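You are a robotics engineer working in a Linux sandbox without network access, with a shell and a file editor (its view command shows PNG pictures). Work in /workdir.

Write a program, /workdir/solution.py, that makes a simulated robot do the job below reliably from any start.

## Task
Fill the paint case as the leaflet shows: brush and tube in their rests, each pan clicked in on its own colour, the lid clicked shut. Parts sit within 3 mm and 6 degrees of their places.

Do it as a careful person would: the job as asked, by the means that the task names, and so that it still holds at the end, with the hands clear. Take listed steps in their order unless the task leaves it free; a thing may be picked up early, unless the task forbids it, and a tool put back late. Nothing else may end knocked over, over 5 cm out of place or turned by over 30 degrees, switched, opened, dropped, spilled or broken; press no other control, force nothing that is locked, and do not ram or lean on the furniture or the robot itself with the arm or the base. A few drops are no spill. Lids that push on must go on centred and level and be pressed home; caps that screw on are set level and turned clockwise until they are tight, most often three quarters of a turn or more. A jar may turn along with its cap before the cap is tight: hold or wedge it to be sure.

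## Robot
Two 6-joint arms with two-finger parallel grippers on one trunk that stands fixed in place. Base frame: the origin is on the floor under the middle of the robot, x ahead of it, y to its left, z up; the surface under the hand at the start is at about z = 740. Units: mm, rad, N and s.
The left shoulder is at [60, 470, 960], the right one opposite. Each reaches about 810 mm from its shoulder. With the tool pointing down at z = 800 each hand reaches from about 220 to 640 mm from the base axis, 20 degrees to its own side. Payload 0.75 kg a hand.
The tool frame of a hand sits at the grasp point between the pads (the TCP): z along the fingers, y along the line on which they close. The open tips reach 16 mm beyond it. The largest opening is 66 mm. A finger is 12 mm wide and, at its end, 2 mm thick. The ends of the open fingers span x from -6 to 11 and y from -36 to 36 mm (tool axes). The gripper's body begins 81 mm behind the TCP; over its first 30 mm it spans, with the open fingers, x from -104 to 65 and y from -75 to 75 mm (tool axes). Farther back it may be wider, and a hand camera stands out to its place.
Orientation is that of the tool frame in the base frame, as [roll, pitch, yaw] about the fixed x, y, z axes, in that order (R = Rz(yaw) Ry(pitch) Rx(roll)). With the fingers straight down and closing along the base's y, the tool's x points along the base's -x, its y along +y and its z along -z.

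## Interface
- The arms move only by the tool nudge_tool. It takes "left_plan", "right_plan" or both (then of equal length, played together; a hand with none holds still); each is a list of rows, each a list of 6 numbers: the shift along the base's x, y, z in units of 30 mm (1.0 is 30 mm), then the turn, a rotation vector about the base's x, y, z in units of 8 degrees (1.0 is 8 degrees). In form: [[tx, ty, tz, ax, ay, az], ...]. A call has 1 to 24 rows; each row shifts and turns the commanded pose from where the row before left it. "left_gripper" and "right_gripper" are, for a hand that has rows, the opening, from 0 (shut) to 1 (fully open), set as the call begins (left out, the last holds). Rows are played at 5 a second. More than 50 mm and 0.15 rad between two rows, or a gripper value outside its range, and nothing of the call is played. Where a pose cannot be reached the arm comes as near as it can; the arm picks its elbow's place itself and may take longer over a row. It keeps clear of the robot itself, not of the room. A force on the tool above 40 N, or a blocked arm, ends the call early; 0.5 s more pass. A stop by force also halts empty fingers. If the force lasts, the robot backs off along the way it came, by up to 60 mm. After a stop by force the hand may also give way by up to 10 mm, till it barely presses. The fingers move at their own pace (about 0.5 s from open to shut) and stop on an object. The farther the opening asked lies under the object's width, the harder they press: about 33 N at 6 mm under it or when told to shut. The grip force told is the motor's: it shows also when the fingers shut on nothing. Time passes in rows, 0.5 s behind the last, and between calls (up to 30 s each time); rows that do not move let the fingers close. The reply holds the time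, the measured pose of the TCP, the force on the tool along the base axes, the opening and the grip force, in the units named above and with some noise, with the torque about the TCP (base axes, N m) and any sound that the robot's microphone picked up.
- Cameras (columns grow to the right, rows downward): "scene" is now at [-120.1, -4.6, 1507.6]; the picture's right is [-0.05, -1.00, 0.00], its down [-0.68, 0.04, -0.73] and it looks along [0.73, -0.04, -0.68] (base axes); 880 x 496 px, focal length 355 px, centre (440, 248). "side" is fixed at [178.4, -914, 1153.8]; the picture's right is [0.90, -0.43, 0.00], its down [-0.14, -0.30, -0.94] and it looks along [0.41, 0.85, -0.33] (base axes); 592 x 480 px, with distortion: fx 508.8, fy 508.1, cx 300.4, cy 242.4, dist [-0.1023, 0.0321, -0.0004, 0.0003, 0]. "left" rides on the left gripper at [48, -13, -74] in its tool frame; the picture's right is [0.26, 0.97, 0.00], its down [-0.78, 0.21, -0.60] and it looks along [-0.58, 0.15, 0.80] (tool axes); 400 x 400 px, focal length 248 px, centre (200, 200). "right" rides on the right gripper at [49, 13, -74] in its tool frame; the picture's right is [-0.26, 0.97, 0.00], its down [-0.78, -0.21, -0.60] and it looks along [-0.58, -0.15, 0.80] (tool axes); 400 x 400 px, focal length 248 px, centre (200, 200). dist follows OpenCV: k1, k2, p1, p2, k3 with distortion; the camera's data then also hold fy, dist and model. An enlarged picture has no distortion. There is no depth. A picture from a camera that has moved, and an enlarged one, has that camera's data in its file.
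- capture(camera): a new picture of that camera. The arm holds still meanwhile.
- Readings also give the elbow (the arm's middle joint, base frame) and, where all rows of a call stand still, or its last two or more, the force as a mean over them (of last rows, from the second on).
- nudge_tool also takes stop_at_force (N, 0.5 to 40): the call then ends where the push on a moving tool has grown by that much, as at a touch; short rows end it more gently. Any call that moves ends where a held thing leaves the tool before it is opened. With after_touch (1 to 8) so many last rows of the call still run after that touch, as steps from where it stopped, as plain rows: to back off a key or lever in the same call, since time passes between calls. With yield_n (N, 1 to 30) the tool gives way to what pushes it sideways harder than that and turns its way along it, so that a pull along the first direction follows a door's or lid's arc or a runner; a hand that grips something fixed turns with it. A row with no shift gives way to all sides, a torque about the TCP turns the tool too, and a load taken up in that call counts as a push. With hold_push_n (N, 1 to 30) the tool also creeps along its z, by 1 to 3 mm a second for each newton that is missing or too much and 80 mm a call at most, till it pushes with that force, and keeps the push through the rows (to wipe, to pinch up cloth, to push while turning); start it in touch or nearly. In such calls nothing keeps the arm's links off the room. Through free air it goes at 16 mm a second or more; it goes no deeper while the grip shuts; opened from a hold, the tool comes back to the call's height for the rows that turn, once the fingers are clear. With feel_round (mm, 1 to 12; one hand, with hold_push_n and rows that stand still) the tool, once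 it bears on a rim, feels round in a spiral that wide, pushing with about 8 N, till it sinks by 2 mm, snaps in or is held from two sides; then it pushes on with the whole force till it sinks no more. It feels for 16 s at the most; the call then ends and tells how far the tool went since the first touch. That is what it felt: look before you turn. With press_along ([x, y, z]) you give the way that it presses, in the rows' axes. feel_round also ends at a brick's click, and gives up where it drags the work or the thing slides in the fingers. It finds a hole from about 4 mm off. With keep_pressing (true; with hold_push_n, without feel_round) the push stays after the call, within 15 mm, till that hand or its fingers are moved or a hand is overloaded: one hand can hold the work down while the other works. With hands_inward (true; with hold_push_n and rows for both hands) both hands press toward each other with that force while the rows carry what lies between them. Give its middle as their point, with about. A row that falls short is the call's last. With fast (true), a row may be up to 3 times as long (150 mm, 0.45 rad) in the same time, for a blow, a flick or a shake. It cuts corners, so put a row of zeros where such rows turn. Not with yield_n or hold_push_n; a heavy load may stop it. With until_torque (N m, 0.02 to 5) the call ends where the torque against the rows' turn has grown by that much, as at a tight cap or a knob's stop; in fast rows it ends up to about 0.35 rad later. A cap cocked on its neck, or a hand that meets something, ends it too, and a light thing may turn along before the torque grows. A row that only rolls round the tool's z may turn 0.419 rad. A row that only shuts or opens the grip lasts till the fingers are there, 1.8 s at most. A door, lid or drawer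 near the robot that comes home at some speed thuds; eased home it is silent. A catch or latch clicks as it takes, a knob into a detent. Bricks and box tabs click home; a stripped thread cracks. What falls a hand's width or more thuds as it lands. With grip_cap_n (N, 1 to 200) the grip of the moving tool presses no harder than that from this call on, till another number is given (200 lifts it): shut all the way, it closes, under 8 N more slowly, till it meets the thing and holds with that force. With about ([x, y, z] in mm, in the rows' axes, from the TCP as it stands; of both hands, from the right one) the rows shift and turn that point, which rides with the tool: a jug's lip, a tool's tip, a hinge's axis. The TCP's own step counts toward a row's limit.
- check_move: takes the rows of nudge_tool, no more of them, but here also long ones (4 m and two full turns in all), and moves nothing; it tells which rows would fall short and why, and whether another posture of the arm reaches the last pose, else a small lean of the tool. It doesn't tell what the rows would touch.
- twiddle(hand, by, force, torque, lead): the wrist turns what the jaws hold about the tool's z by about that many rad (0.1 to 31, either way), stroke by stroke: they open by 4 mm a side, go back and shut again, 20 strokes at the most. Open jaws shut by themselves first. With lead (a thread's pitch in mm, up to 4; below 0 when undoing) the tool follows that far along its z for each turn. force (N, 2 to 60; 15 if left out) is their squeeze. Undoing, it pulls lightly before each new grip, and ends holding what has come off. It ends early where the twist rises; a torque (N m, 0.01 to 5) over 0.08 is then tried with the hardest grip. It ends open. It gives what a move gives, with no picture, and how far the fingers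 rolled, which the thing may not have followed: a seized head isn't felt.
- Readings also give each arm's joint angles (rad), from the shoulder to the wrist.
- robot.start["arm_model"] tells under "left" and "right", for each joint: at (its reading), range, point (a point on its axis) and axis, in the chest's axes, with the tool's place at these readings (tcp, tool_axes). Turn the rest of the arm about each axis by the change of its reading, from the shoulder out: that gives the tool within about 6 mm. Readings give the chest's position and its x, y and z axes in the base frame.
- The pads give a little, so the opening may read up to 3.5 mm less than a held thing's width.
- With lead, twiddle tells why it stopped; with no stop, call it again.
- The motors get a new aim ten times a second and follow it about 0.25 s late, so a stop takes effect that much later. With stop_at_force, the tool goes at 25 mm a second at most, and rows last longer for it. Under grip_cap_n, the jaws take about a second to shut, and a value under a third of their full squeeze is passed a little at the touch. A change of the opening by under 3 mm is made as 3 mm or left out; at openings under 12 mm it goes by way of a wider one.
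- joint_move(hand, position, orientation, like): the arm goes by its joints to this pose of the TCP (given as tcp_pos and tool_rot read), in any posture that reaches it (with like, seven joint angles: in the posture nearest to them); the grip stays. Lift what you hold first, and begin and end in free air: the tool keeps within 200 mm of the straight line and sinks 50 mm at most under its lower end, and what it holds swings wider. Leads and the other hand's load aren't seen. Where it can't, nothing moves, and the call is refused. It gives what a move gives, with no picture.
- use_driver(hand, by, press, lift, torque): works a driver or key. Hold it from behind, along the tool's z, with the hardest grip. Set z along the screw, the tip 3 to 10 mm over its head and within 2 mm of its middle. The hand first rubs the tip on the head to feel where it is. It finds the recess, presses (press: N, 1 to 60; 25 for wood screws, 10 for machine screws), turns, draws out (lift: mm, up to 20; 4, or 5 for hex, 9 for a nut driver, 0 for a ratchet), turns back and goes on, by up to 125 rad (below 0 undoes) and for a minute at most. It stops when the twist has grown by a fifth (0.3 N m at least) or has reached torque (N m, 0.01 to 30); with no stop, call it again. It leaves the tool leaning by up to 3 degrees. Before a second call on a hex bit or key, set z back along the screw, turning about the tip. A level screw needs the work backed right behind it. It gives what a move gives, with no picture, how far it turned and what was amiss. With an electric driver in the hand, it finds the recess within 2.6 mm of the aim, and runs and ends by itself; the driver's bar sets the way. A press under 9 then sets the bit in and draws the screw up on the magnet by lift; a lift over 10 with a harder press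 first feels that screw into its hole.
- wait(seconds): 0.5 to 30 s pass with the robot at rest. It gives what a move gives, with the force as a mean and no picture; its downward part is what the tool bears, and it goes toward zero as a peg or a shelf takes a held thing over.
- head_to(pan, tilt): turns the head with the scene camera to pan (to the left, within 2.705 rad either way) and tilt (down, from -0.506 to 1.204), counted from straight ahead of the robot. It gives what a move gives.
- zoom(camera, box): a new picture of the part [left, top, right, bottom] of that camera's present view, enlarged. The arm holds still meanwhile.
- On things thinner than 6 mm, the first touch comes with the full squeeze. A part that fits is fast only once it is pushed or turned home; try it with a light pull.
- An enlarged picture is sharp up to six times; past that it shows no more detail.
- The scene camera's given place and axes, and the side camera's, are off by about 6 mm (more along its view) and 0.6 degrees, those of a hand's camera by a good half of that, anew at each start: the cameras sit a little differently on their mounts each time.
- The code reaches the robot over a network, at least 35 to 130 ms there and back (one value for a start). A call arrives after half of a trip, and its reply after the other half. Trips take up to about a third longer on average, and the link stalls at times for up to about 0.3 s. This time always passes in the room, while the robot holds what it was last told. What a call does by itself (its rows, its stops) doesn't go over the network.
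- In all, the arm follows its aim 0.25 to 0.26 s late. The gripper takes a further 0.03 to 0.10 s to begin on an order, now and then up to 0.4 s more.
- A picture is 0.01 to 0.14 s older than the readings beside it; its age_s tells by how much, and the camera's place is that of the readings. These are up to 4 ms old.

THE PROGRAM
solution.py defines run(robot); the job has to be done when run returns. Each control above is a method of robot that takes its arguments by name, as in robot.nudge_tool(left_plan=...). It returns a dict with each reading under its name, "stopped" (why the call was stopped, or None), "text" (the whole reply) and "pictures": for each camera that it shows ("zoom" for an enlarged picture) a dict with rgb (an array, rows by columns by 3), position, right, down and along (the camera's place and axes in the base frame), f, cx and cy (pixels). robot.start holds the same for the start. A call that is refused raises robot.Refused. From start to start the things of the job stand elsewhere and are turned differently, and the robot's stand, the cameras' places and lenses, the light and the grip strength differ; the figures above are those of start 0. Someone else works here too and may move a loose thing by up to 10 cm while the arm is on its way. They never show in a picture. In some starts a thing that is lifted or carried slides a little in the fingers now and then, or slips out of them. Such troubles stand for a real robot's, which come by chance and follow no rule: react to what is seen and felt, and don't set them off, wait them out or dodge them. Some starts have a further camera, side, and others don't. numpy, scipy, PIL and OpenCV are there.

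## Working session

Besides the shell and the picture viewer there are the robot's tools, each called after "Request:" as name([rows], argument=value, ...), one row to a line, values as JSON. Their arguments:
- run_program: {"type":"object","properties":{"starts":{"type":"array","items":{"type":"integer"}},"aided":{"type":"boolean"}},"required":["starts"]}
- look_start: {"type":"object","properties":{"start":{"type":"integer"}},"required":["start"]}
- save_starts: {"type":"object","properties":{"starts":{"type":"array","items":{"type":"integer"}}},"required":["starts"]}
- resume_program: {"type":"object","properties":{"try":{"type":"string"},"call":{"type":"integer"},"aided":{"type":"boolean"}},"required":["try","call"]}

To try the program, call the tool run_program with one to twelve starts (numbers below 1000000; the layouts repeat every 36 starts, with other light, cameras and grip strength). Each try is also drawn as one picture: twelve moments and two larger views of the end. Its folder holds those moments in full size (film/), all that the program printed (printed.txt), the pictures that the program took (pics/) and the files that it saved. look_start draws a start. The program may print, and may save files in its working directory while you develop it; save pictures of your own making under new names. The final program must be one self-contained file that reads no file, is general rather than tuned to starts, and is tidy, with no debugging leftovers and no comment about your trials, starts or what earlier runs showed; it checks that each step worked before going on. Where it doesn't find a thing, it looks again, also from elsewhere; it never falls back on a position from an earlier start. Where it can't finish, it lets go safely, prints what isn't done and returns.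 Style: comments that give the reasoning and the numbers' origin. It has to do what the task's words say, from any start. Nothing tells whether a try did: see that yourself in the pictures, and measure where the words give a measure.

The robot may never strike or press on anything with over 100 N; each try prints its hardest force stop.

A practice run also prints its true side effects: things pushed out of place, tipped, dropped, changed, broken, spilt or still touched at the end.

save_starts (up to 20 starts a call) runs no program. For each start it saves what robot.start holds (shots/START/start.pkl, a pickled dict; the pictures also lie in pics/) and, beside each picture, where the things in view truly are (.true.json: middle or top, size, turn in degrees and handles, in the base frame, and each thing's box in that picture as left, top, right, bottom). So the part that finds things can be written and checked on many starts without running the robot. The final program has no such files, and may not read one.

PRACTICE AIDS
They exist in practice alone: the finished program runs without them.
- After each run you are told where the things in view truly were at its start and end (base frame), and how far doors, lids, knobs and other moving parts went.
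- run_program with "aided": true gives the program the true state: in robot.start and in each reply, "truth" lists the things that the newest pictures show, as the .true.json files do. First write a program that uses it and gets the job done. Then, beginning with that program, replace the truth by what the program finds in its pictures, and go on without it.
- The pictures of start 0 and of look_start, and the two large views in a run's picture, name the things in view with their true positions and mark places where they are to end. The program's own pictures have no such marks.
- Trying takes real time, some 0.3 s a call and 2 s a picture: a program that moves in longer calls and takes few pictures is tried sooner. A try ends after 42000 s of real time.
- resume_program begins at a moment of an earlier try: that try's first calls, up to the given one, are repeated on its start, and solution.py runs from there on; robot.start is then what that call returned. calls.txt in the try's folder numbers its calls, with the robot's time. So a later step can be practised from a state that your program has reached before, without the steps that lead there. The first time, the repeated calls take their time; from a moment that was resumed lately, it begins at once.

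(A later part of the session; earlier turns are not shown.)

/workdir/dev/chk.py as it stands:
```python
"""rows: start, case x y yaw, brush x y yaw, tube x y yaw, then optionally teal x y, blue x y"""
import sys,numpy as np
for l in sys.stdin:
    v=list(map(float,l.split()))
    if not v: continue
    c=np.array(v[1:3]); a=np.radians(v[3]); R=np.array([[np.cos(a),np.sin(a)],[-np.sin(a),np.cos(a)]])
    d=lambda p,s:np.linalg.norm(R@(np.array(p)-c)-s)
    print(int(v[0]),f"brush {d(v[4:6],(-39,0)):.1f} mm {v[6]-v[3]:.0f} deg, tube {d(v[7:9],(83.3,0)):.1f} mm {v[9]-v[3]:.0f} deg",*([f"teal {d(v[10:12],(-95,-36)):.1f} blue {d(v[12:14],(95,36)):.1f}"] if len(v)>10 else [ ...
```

View /workdir/runs/032_start135/film.png

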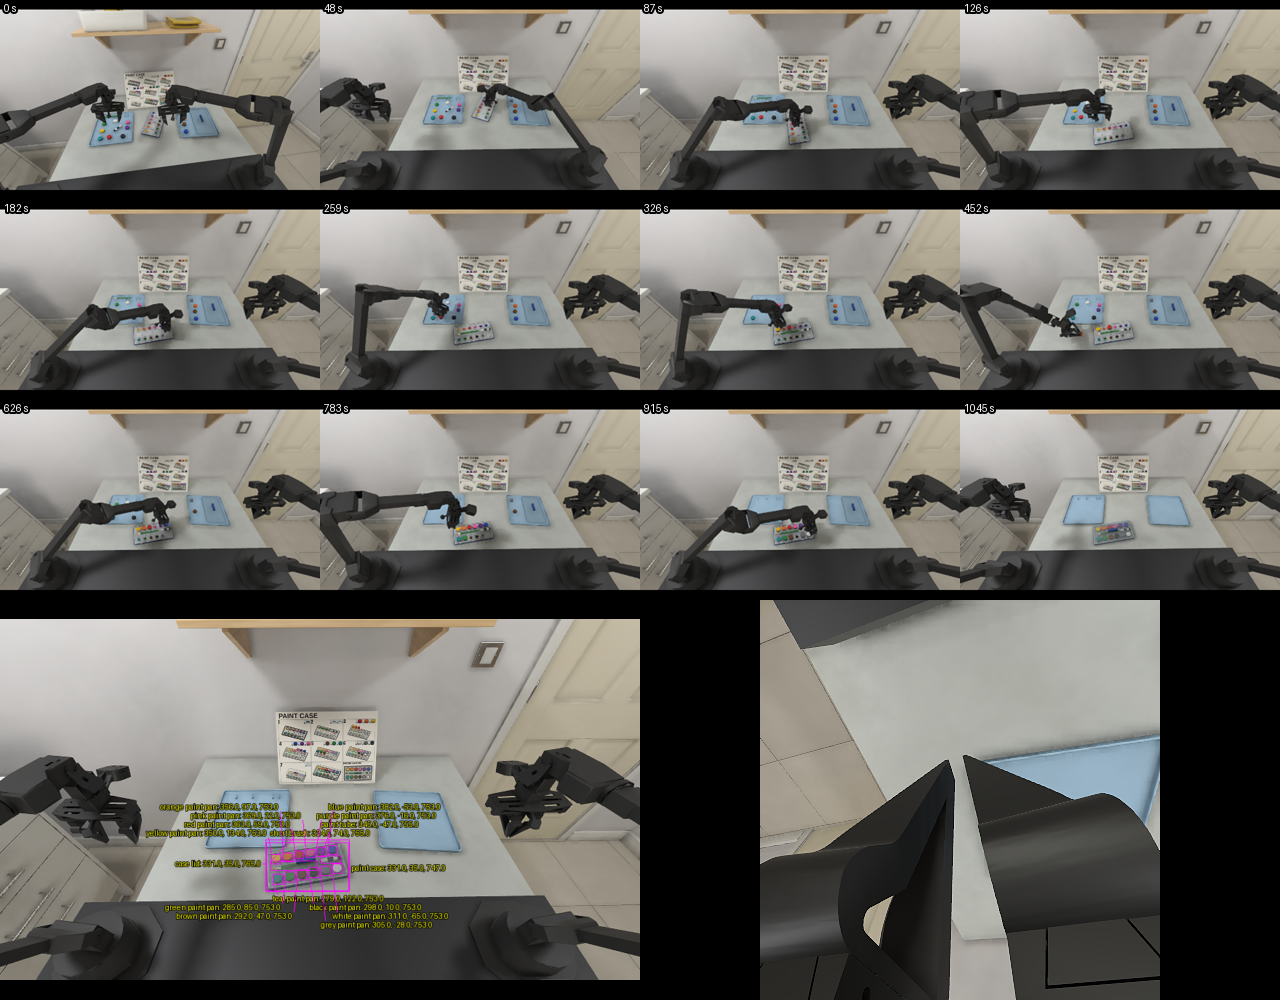

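```bash
cd /workdir && sed -n 208,236p runs/032_start135/calls.txt | cut -c1-220; python - <<'E'
import cv2,numpy as np
d='runs/032_start135/pics/'
def ld(n,h=400):
    im=cv2.imread(d+n+'.png'); s=h/im.shape[0]; im=cv2.resize(im,None,fx=s,fy=s); cv2.putText(im,n,(5,20),0,0.6,(0,0,255),2); return im
r1=np.hstack([ld('214_right'),ld('229_zoom')])
r2=np.hstack([ld(n,300) for n in ('233_left','240_left','252_left','268_left')])
w=max(r1.shape[1],r2.shape[1])
pad=lambda r:np.pad(r,((0,0),(0,w-r.shape[1]),(0,0)))
cv2.imwrite('/tmp/s135.png',np.vstack([pad(r1),pad(r2)]))
E
```

```text
208 389.0 s nudge_tool
209 390.2 s nudge_tool
210 392.0 s nudge_tool
211 393.0 s nudge_tool
212 393.9 s nudge_tool
213 395.1 s nudge_tool
214 396.9 s nudge_tool
215 399.1 s nudge_tool
216 399.2 s capture
217 403.0 s nudge_tool
218 404.8 s nudge_tool
219 405.8 s nudge_tool
220 406.8 s nudge_tool
221 407.8 s nudge_tool
222 408.7 s nudge_tool
223 409.7 s nudge_tool
224 410.7 s nudge_tool
225 411.7 s nudge_tool
226 412.7 s nudge_tool
227 414.9 s nudge_tool
228 426.9 s nudge_tool
229 429.5 s nudge_tool
230 429.6 s capture
231 435.1 s nudge_tool
232 436.3 s nudge_tool
233 438.1 s nudge_tool
234 439.4 s nudge_tool
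235 440.8 s nudge_tool
236 446.2 s nudge_tool
```

View /tmp/s135.png

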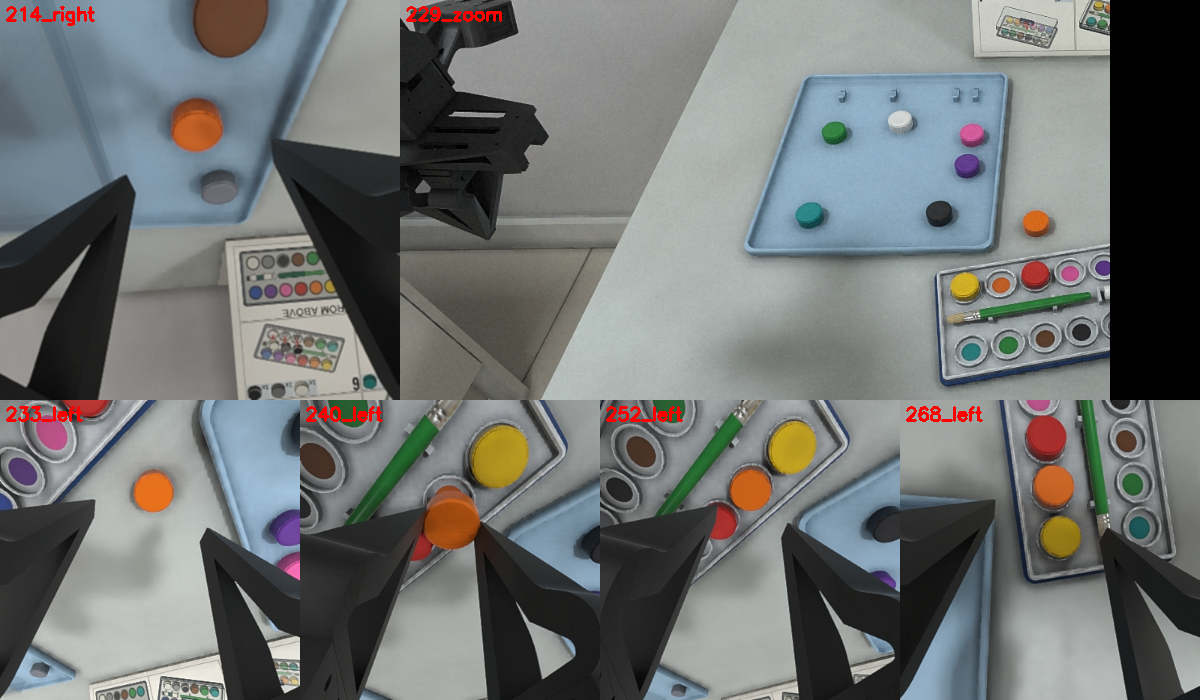

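```bash
cd /workdir && ls runs/032_start132/pics/*.png | xargs -n1 basename | tr '\n' ' '; python - <<'E'
import cv2,numpy as np
def ld(d,n,h=300):
    im=cv2.imread(d+n+'.png'); s=h/im.shape[0]; im=cv2.resize(im,None,fx=s,fy=s); cv2.putText(im,n,(5,20),0,0.6,(0,0,255),2); return im
d='runs/032_start135/pics/'
r1=np.hstack([ld(d,n) for n in ('285_left','301_left','309_left','322_left')])
import glob,os
d='runs/032_start132/pics/'
z=sorted(os.path.basename(p)[:-4] for p in glob.glob(d+'*zoom.png'))
print(z)
r2=np.hstack([ld(d,z[-4],338),ld(d,z[-2],338)])
w=max(r1.shape[1],r2.shape[1])
pad=lambda r:np.pad(r,((0,0),(0,w-r.shape[1]),(0,0)))
cv2.imwrite('/tmp/s135b.png',np.vstack([pad(r1),pad(r2)]))
E
```

```text
000_left.png 000_right.png 000_scene.png 000_side.png 004_scene.png 005_zoom.png 006_zoom.png 007_left.png 008_right.png 011_left.png 013_left.png 016_left.png 021_right.png 023_right.png 026_right.png 032_left.png 051_left.png 055_zoom.png 056_zoom.png 059_left.png 061_left.png 064_left.png 069_right.png 071_right.png 074_right.png 079_left.png 083_left.png 098_left.png 111_left.png 114_left.png 117_left.png 126_left.png 136_left.png 139_left.png 148_left.png 160_left.png 170_left.png 175_zoom.png 176_zoom.png 179_left.png 186_left.png 196_left.png 208_right.png 216_right.png 227_right.png 237_right.png 245_right.png 255_right.png 266_left.png 272_left.png 284_left.png 295_left.png 301_left.png 311_left.png 320_left.png 327_left.png 340_left.png 353_left.png 364_left.png 373_left.png 388_right.png 393_right.png 406_right.png 415_right.png 426_right.png 435_right.png 447_left.png 453_left.png 462_left.png 471_left.png 478_left.png 490_left.png 501_left.png 503_left.png 507_right.png 509_right.png 515_right.png 532_right.png ['005_zoom', '006_zoom', '055_zoom', '056_zoom',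 '175_zoom', '176_zoom']
```

View /tmp/s135b.png

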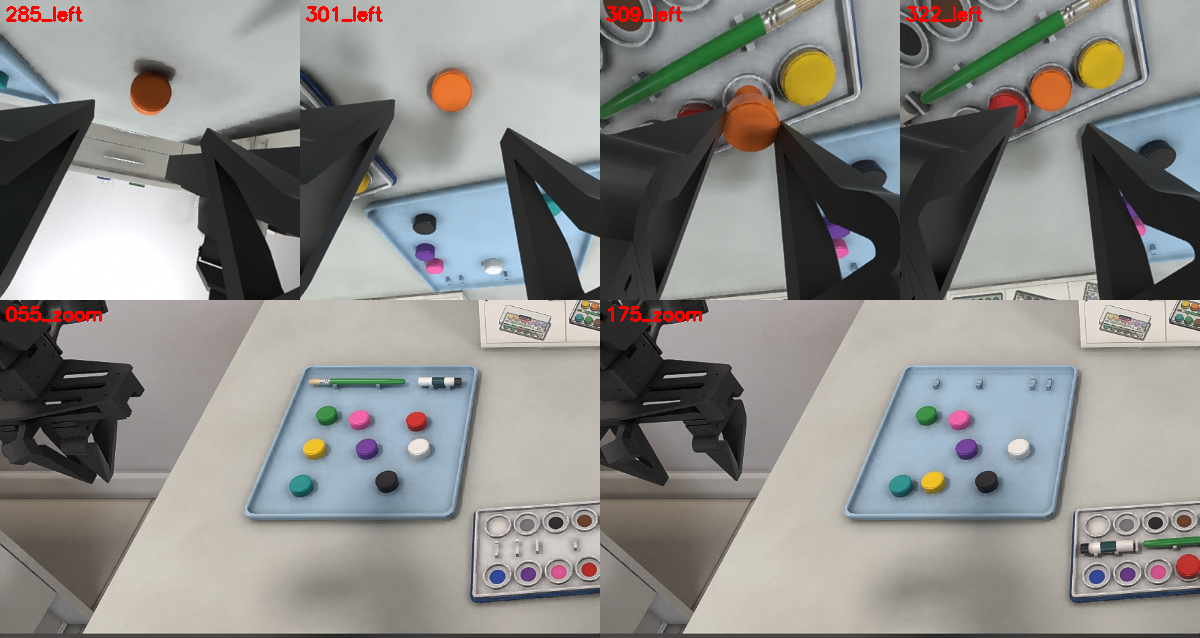

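Request:
run_program(starts=[139,140,141,142,143,144])

```text
start 139: the program ran to its end; ended at 991 s after 563 calls; force stops 0; side effects: none; picture: runs/033_start139/film.png
truly, at the start (base frame, mm): paint case middle [513.0, -60.0, 747.0], turned 0.0 degrees; short brush middle [650.0, 246.0, 754.0], turned -90.0 degrees; paint tube middle [432.0, 107.0, 751.0], turned 62.0 degrees; teal paint pan middle [450.0, 275.0, 751.0], turned 90.0 degrees; red paint pan middle [450.0, 200.0, 751.0], turned 90.0 degrees; black paint pan middle [601.0, 112.0, 751.0], turned -123.0 degrees; yellow paint pan middle [515.0, 275.0, 751.0], turned 90.0 degrees; purple paint pan middle [507.0, 189.0, 751.0], turned -97.0 degrees; white paint pan middle [515.0, 138.0, 751.0], turned 81.0 degrees; green paint pan middle [580.0, 275.0, 751.0], turned 90.0 degrees; pink paint pan middle [569.0, 177.0, 751.0], turned 171.0 degrees; blue paint pan middle [449.0, -289.0, 751.0], turned 78.0 degrees; brown paint pan middle [514.0, -302.0, 751.0], turned 78.0 degrees; orange paint pan middle [583.0, -304.0, 751.0], turned -168.0 degrees; grey paint pan middle [643.0, -329.0, 751.0], turned 78.0 degrees; case lid middle [523.0, -453.0, 762.0], turned -13.0 degrees
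truly, at the end (base frame, mm): paint case middle [325.0, 28.0, 747.0], turned -90.0 degrees; short brush middle [325.0, 69.0, 755.0], turned -90.0 degrees; paint tube middle [325.0, -55.0, 755.0], turned -90.0 degrees; teal paint pan middle [289.0, 123.0, 753.0], turned 36.0 degrees; red paint pan middle [361.0, 47.0, 753.0], turned 39.0 degrees; black paint pan middle [289.0, 9.0, 753.0], turned -165.0 degrees; yellow paint pan middle [361.0, 123.0, 753.0], turned 56.0 degrees; purple paint pan middle [361.0, -29.0, 753.0], turned -118.0 degrees; white paint pan middle [290.0, -67.0, 753.0], turned 38.0 degrees; green paint pan middle [289.0, 85.0, 753.0], turned 32.0 degrees; pink paint pan middle [361.0, 9.0, 753.0], turned 120.0 degrees; blue paint pan middle [362.0, -67.0, 753.0], turned 111.0 degrees; brown paint pan middle [289.0, 47.0, 753.0], turned 147.0 degrees; orange paint pan middle [361.0, 85.0, 753.0], turned -126.0 degrees; grey paint pan middle [289.0, -29.0, 753.0], turned 152.0 degrees; case lid middle [325.0, 28.0, 765.0], turned 90.0 degrees
Setback: the tube is not where it was.
The case is filled and shut.

start 140: the program ran to its end; ended at 899 s after 505 calls; force stops 0; side effects: none; picture: runs/033_start140/film.png
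truly, at the start (base frame, mm): paint case middle [487.0, 53.0, 747.0], turned 112.0 degrees; short brush middle [650.0, 396.0, 754.0], turned -90.0 degrees; paint tube middle [522.0, 276.0, 751.0], turned -128.0 degrees; teal paint pan middle [450.0, 425.0, 751.0], turned 90.0 degrees; red paint pan middle [450.0, 350.0, 751.0], turned 90.0 degrees; black paint pan middle [438.0, 284.0, 751.0], turned -80.0 degrees; yellow paint pan middle [515.0, 425.0, 751.0], turned 90.0 degrees; purple paint pan middle [515.0, 350.0, 751.0], turned 90.0 degrees; white paint pan middle [581.0, 259.0, 751.0], turned 152.0 degrees; green paint pan middle [580.0, 425.0, 751.0], turned 90.0 degrees; pink paint pan middle [580.0, 350.0, 751.0], turned 90.0 degrees; blue paint pan middle [446.0, -178.0, 751.0], turned 90.0 degrees; brown paint pan middle [512.0, -178.0, 751.0], turned 90.0 degrees; orange paint pan middle [578.0, -178.0, 751.0], turned 90.0 degrees; grey paint pan middle [644.0, -178.0, 751.0], turned 90.0 degrees; case lid middle [545.0, -315.0, 762.0], turned 0.0 degrees
truly, at the end (base frame, mm): paint case middle [335.0, 24.0, 747.0], turned 92.0 degrees; short brush middle [337.0, -16.0, 755.0], turned 92.0 degrees; paint tube middle [332.0, 108.0, 755.0], turned 92.0 degrees; teal paint pan middle [375.0, -70.0, 753.0], turned 18.0 degrees; red paint pan middle [300.0, 3.0, 753.0], turned 48.0 degrees; black paint pan middle [370.0, 44.0, 753.0], turned -113.0 degrees; yellow paint pan middle [303.0, -73.0, 753.0], turned 32.0 degrees; purple paint pan middle [297.0, 79.0, 753.0], turned 45.0 degrees; white paint pan middle [367.0, 120.0, 753.0], turned 129.0 degrees; green paint pan middle [373.0, -32.0, 753.0], turned 32.0 degrees; pink paint pan middle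 [298.0, 41.0, 753.0], turned 49.0 degrees; blue paint pan middle [295.0, 117.0, 753.0], turned 132.0 degrees; brown paint pan middle [372.0, 6.0, 753.0], turned 125.0 degrees; orange paint pan middle [301.0, -35.0, 753.0], turned 122.0 degrees; grey paint pan middle [369.0, 82.0, 753.0], turned 127.0 degrees; case lid middle [335.0, 24.0, 765.0], turned 92.0 degrees
The case is filled and shut.

start 141: the program ran to its end; ended at 942 s after 501 calls; force stops 0; side effects: none; picture: runs/033_start141/film.png
truly, at the start (base frame, mm): paint case middle [549.0, -119.0, 747.0], turned -145.0 degrees; short brush middle [700.0, 246.0, 754.0], turned -90.0 degrees; paint tube middle [701.0, 147.0, 751.0], turned 4.0 degrees; teal paint pan middle [500.0, 275.0, 751.0], turned 90.0 degrees; red paint pan middle [488.0, 224.0, 751.0], turned -104.0 degrees; black paint pan middle [486.0, 109.0, 751.0], turned 178.0 degrees; yellow paint pan middle [565.0, 275.0, 751.0], turned 90.0 degrees; purple paint pan middle [572.0, 180.0, 751.0], turned -49.0 degrees; white paint pan middle [595.0, 97.0, 751.0], turned -144.0 degrees; green paint pan middle [630.0, 275.0, 751.0], turned 90.0 degrees; pink paint pan middle [628.0, 228.0, 751.0], turned 18.0 degrees; blue paint pan middle [469.0, -325.0, 751.0], turned 94.0 degrees; brown paint pan middle [535.0, -321.0, 751.0], turned 94.0 degrees; orange paint pan middle [601.0, -317.0, 751.0], turned 94.0 degrees; grey paint pan middle [671.0, -346.0, 751.0], turned 41.0 degrees; case lid middle [576.0, -456.0, 762.0], turned 4.0 degrees
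truly, at the end (base frame, mm): paint case middle [345.0, 16.0, 747.0], turned 97.0 degrees; short brush middle [350.0, -22.0, 755.0], turned 97.0 degrees; paint tube middle [336.0, 99.0, 755.0], turned 97.0 degrees; teal paint pan middle [392.0, -75.0, 753.0], turned 52.0 degrees; red paint pan middle [312.0, -7.0, 753.0], turned -127.0 degrees; black paint pan middle [379.0, 39.0, 753.0], turned 170.0 degrees; yellow paint pan middle [321.0, -83.0, 753.0], turned 43.0 degrees; purple paint pan middle [303.0, 68.0, 753.0], turned -77.0 degrees; white paint pan middle [370.0, 114.0, 753.0], turned -159.0 degrees; green paint pan middle [388.0, -37.0, 753.0], turned 45.0 degrees; pink paint pan middle [307.0, 30.0, 753.0], turned -22.0 degrees; blue paint pan middle [299.0, 106.0, 753.0], turned 149.0 degrees; brown paint pan middle [383.0, 1.0, 753.0], turned 130.0 degrees; orange paint pan middle [316.0, -45.0, 753.0], turned 144.0 degrees; grey paint pan middle [375.0, 76.0, 753.0], turned 98.0 degrees; case lid middle [345.0, 16.0, 765.0], turned 97.0 degrees
Setback: the case is not where it was.
The case is filled and shut.

start 142: the program ran to its end; ended at 869 s after 511 calls; force stops 0; side effects: none; picture: runs/033_start142/film.png
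truly, at the start (base frame, mm): paint case middle [543.0, 26.0, 747.0], turned -176.0 degrees; short brush middle [633.0, 400.0, 754.0], turned -88.0 degrees; paint tube middle [637.0, 269.0, 754.0], turned -88.0 degrees; teal paint pan middle [432.0, 423.0, 751.0], turned 92.0 degrees; red paint pan middle [435.0, 348.0, 751.0], turned 92.0 degrees; black paint pan middle [425.0, 282.0, 751.0], turned 11.0 degrees; yellow paint pan middle [497.0, 425.0, 751.0], turned 92.0 degrees; purple paint pan middle [579.0, 295.0, 751.0], turned -151.0 degrees; white paint pan middle [492.0, 248.0, 751.0], turned -93.0 degrees; green paint pan middle [562.0, 427.0, 751.0], turned 92.0 degrees; pink paint pan middle [545.0, 379.0, 751.0], turned -149.0 degrees; blue paint pan middle [425.0, -170.0, 751.0], turned 95.0 degrees; brown paint pan middle [491.0, -165.0, 751.0], turned 95.0 degrees; orange paint pan middle [556.0, -160.0, 751.0], turned 95.0 degrees; grey paint pan middle [623.0, -193.0, 751.0], turned 82.0 degrees; case lid middle [535.0, -299.0, 762.0], turned 5.0 degrees
truly, at the end (base frame, mm): paint case middle [390.0, 13.0, 747.0], turned -145.0 degrees; short brush middle [422.0, 35.0, 755.0], turned -145.0 degrees; paint tube middle [322.0, -34.0, 755.0], turned -145.0 degrees; teal paint pan middle [448.0, 97.0, 753.0], turned 84.0 degrees; red paint pan middle [427.0, -6.0, 753.0], turned 57.0 degrees; black paint pan middle [354.0, 32.0, 753.0], turned -66.0 degrees; yellow paint pan middle [489.0, 37.0, 753.0], turned 59.0 degrees; purple paint pan middle [364.0, -49.0, 753.0], turned 129.0 degrees; white paint pan middle [292.0, -11.0, 753.0], turned -63.0 degrees; green paint pan middle [417.0, 75.0, 753.0], turned 40.0 degrees; pink paint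 pan middle [395.0, -28.0, 753.0], turned -150.0 degrees; blue paint pan middle [333.0, -71.0, 753.0], turned 130.0 degrees; brown paint pan middle [386.0, 53.0, 753.0], turned 112.0 degrees; orange paint pan middle [458.0, 16.0, 753.0], turned 114.0 degrees; grey paint pan middle [323.0, 10.0, 753.0], turned 90.0 degrees; case lid middle [390.0, 13.0, 765.0], turned 35.0 degrees
The case is filled and shut.

start 143: the program ran to its end; ended at 952 s after 521 calls; force stops 0; side effects: none; picture: runs/033_start143/film.png
truly, at the start (base frame, mm): paint case middle [534.0, -49.0, 747.0], turned 65.0 degrees; short brush middle [644.0, 306.0, 754.0], turned -92.0 degrees; paint tube middle [524.0, 291.0, 751.0], turned -174.0 degrees; teal paint pan middle [446.0, 344.0, 751.0], turned 88.0 degrees; red paint pan middle [438.0, 245.0, 751.0], turned -22.0 degrees; black paint pan middle [501.0, 172.0, 751.0], turned 67.0 degrees; yellow paint pan middle [510.0, 341.0, 751.0], turned 88.0 degrees; purple paint pan middle [594.0, 245.0, 751.0], turned -74.0 degrees; white paint pan middle [497.0, 235.0, 751.0], turned 162.0 degrees; green paint pan middle [575.0, 338.0, 751.0], turned 88.0 degrees; pink paint pan middle [553.0, 198.0, 751.0], turned 0.0 degrees; blue paint pan middle [457.0, -254.0, 751.0], turned -79.0 degrees; brown paint pan middle [510.0, -283.0, 751.0], turned 23.0 degrees; orange paint pan middle [580.0, -264.0, 751.0], turned 91.0 degrees; grey paint pan middle [646.0, -263.0, 751.0], turned 91.0 degrees; case lid middle [550.0, -402.0, 762.0], turned 1.0 degrees
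truly, at the end (base frame, mm): paint case middle [332.0, -16.0, 747.0], turned 84.0 degrees; short brush middle [328.0, -54.0, 755.0], turned 84.0 degrees; paint tube middle [340.0, 66.0, 755.0], turned 84.0 degrees; teal paint pan middle [358.0, -114.0, 753.0], turned -24.0 degrees; red paint pan middle [294.0, -31.0, 753.0], turned -61.0 degrees; black paint pan middle [369.0, -1.0, 753.0], turned 42.0 degrees; yellow paint pan middle [286.0, -107.0, 753.0], turned 16.0 degrees; purple paint pan middle [302.0, 44.0, 753.0], turned -105.0 degrees; white paint pan middle [377.0, 75.0, 753.0], turned 130.0 degrees; green paint pan middle [362.0, -76.0, 753.0], turned 41.0 degrees; pink paint pan middle [298.0, 6.0, 753.0], turned -89.0 degrees; blue paint pan middle [305.0, 82.0, 753.0], turned -51.0 degrees; brown paint pan middle [365.0, -39.0, 753.0], turned 55.0 degrees; orange paint pan middle [290.0, -69.0, 753.0], turned 141.0 degrees; grey paint pan middle [373.0, 37.0, 753.0], turned 121.0 degrees; case lid middle [332.0, -16.0, 765.0], turned 84.0 degrees
The case is filled and shut.

start 144: the program ran to its end; ended at 844 s after 457 calls; force stops 0; side effects: none; picture: runs/033_start144/film.png
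truly, at the start (base frame, mm): paint case middle [540.0, -77.0, 747.0], turned -50.0 degrees; short brush middle [699.0, 314.0, 754.0], turned -89.0 degrees; paint tube middle [649.0, 213.0, 751.0], turned -12.0 degrees; teal paint pan middle [498.0, 340.0, 751.0], turned 91.0 degrees; red paint pan middle [500.0, 265.0, 751.0], turned 91.0 degrees; black paint pan middle [501.0, 190.0, 751.0], turned 91.0 degrees; yellow paint pan middle [563.0, 341.0, 751.0], turned 91.0 degrees; purple paint pan middle [557.0, 246.0, 751.0], turned -151.0 degrees; white paint pan middle [576.0, 180.0, 751.0], turned -102.0 degrees; green paint pan middle [628.0, 342.0, 751.0], turned 91.0 degrees; pink paint pan middle [630.0, 267.0, 751.0], turned 91.0 degrees; blue paint pan middle [481.0, -283.0, 751.0], turned 89.0 degrees; brown paint pan middle [547.0, -313.0, 751.0], turned -108.0 degrees; orange paint pan middle [601.0, -293.0, 751.0], turned 56.0 degrees; grey paint pan middle [672.0, -303.0, 751.0], turned 175.0 degrees; case lid middle [578.0, -422.0, 762.0], turned -1.0 degrees
truly, at the end (base frame, mm): paint case middle [373.0, 3.0, 747.0], turned -130.0 degrees; short brush middle [398.0, 34.0, 755.0], turned -130.0 degrees; paint tube middle [320.0, -61.0, 755.0], turned -130.0 degrees; teal paint pan middle [405.0, 99.0, 753.0], turned 15.0 degrees; red paint pan middle [412.0, -5.0, 753.0], turned 69.0 degrees; black paint pan middle [333.0, 12.0, 753.0], turned 34.0 degrees; yellow paint pan middle [461.0, 53.0, 753.0], turned 53.0 degrees; purple paint pan middle [364.0, -64.0, 753.0], turned 160.0 degrees; white paint pan middle [284.0, -47.0, 753.0], turned -167.0 degrees; green paint pan middle [381.0, 70.0, 753.0], turned 59.0 degrees; pink paint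 pan middle [388.0, -34.0, 753.0], turned 18.0 degrees; blue paint pan middle [340.0, -93.0, 753.0], turned 110.0 degrees; brown paint pan middle [357.0, 41.0, 753.0], turned -71.0 degrees; orange paint pan middle [437.0, 24.0, 753.0], turned 86.0 degrees; grey paint pan middle [308.0, -18.0, 753.0], turned -138.0 degrees; case lid middle [373.0, 3.0, 765.0], turned 50.0 degrees
Setback: the fingers missed the brown.
The case is filled and shut.
```

```bash
cd /workdir && python dev/chk.py <<'E'
139 325 28 -90 325 69 -90 325 -55 -90 289 123 362 -67
140 335 24 92 337 -16 92 332 108 92 375 -70 295 117
141 345 16 97 350 -22 97 336 99 97 392 -75 299 106
142 390 13 -145 422 35 -145 322 -34 -145 448 97 333 -71
143 332 -16 84 328 -54 84 340 66 84 358 -114 305 82
144 373 3 -130 398 34 -130 320 -61 -130 405 99 340 -93
E
for s in 139 141 144; do echo $s; ls runs/033_start$s/pics/*.png | xargs -n1 basename | sed 's/.png//' | tr '\n' ' '; echo; done
```

```text
139 brush 2.0 mm 0 deg, tube 0.3 mm 0 deg teal 0.0 blue 1.0
140 brush 1.2 mm 0 deg, tube 0.8 mm 0 deg teal 0.8 blue 1.0
141 brush 0.8 mm 0 deg, tube 1.2 mm 0 deg teal 1.1 blue 1.3
142 brush 0.4 mm 0 deg, tube 0.8 mm 0 deg teal 0.8 blue 0.2
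143 brush 0.8 mm 0 deg, tube 1.1 mm 0 deg teal 0.3 blue 1.2
144 brush 1.1 mm 0 deg, tube 0.6 mm 0 deg teal 1.5 blue 0.5
139
000_left 000_right 000_scene 000_side 005_scene 006_zoom 007_zoom 008_left 009_right 013_left 015_left 018_left 023_right 025_right 028_right 030_right 045_right 048_right 064_right 066_right 076_right 080_zoom 081_zoom 084_left 086_left 089_left 094_right 096_right 099_right 104_left 107_left 113_zoom 114_zoom 117_left 120_left 134_left 150_left 154_right 158_right 163_right 178_right 182_left 186_left 197_left 213_left 215_left 221_left 235_left 248_left 254_left 268_left 281_right 290_right 303_right 314_right 322_right 334_right 347_left 353_left 364_left 372_left 379_left 387_left 398_left 405_left 418_left 428_left 436_left 449_left 459_left 470_right 476_right 486_right 500_right 509_right 522_left 529_left 541_left 548_left 558_left 569_left 572_left 576_right 578_right 586_right 602_right 
141
000_left 000_right 000_scene 000_side 004_scene 005_zoom 006_zoom 007_left 008_right 012_left 014_left 018_left 023_right 025_right 028_right 030_right 037_zoom 038_zoom 042_right 053_right 060_left 069_left 073_zoom 074_zoom 077_left 079_left 082_left 087_right 089_right 092_right 098_left 102_left 110_left 121_left 123_left 127_left 135_left 147_left 149_left 152_left 165_left 178_left 180_left 188_left 196_left 205_left 216_left 224_left 234_left 245_right 253_right 263_right 273_right 281_right 291_right 304_left 310_left 319_left 329_left 337_left 346_left 356_left 362_left 371_left 382_left 389_left 397_left 410_right 416_right 425_right 434_right 442_right 453_right 464_left 470_left 479_left 487_left 494_left 504_left 514_left 516_left 520_right 522_right 532_right 541_right 
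144
000_left 000_right 000_scene 000_side 004_scene 005_zoom 006_zoom 007_left 008_right 012_left 014_left 018_left 024_right 026_right 029_right 031_right 045_right 049_zoom 050_zoom 053_left 055_left 058_left 063_right 065_right 068_right 073_left 077_left 087_left 096_left 099_left 103_left 114_left 124_left 127_left 134_left 142_left 153_left 164_left 172_left 186_right 193_right 207_right 218_right 224_right 233_right 246_left 252_left 261_left 270_left 277_left 291_left 301_left 309_left 317_left 327_left 334_left 343_left 355_right 363_zoom 364_zoom 366_right 373_right 383_right 392_right 402_right 412_right 424_left 430_left 442_left 447_left 460_left 467_left 469_left 473_right 475_right 482_right 493_right 
```

```bash
cd /workdir && python - <<'E'
import cv2,numpy as np
def ld(s,n,h=260):
    im=cv2.imread(f'runs/033_start{s}/pics/{n}.png'); k=h/im.shape[0]; im=cv2.resize(im,None,fx=k,fy=k,interpolation=cv2.INTER_AREA); cv2.putText(im,f'{s} {n}',(5,20),0,0.6,(0,0,255),2); return im
rows=[np.hstack([ld(139,n) for n in ('080_zoom','104_left','107_left','113_zoom')]),
np.hstack([ld(141,n) for n in ('006_zoom','030_right','038_zoom')]),
np.hstack([ld(144,n) for n in ('050_zoom','355_right','364_zoom','366_right')])]
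w=max(r.shape[1] for r in rows)
cv2.imwrite('/tmp/s033.png',np.vstack([np.pad(r,((0,0),(0,w-r.shape[1]),(0,0))) for r in rows]))
E
```

```text
(no output)
```

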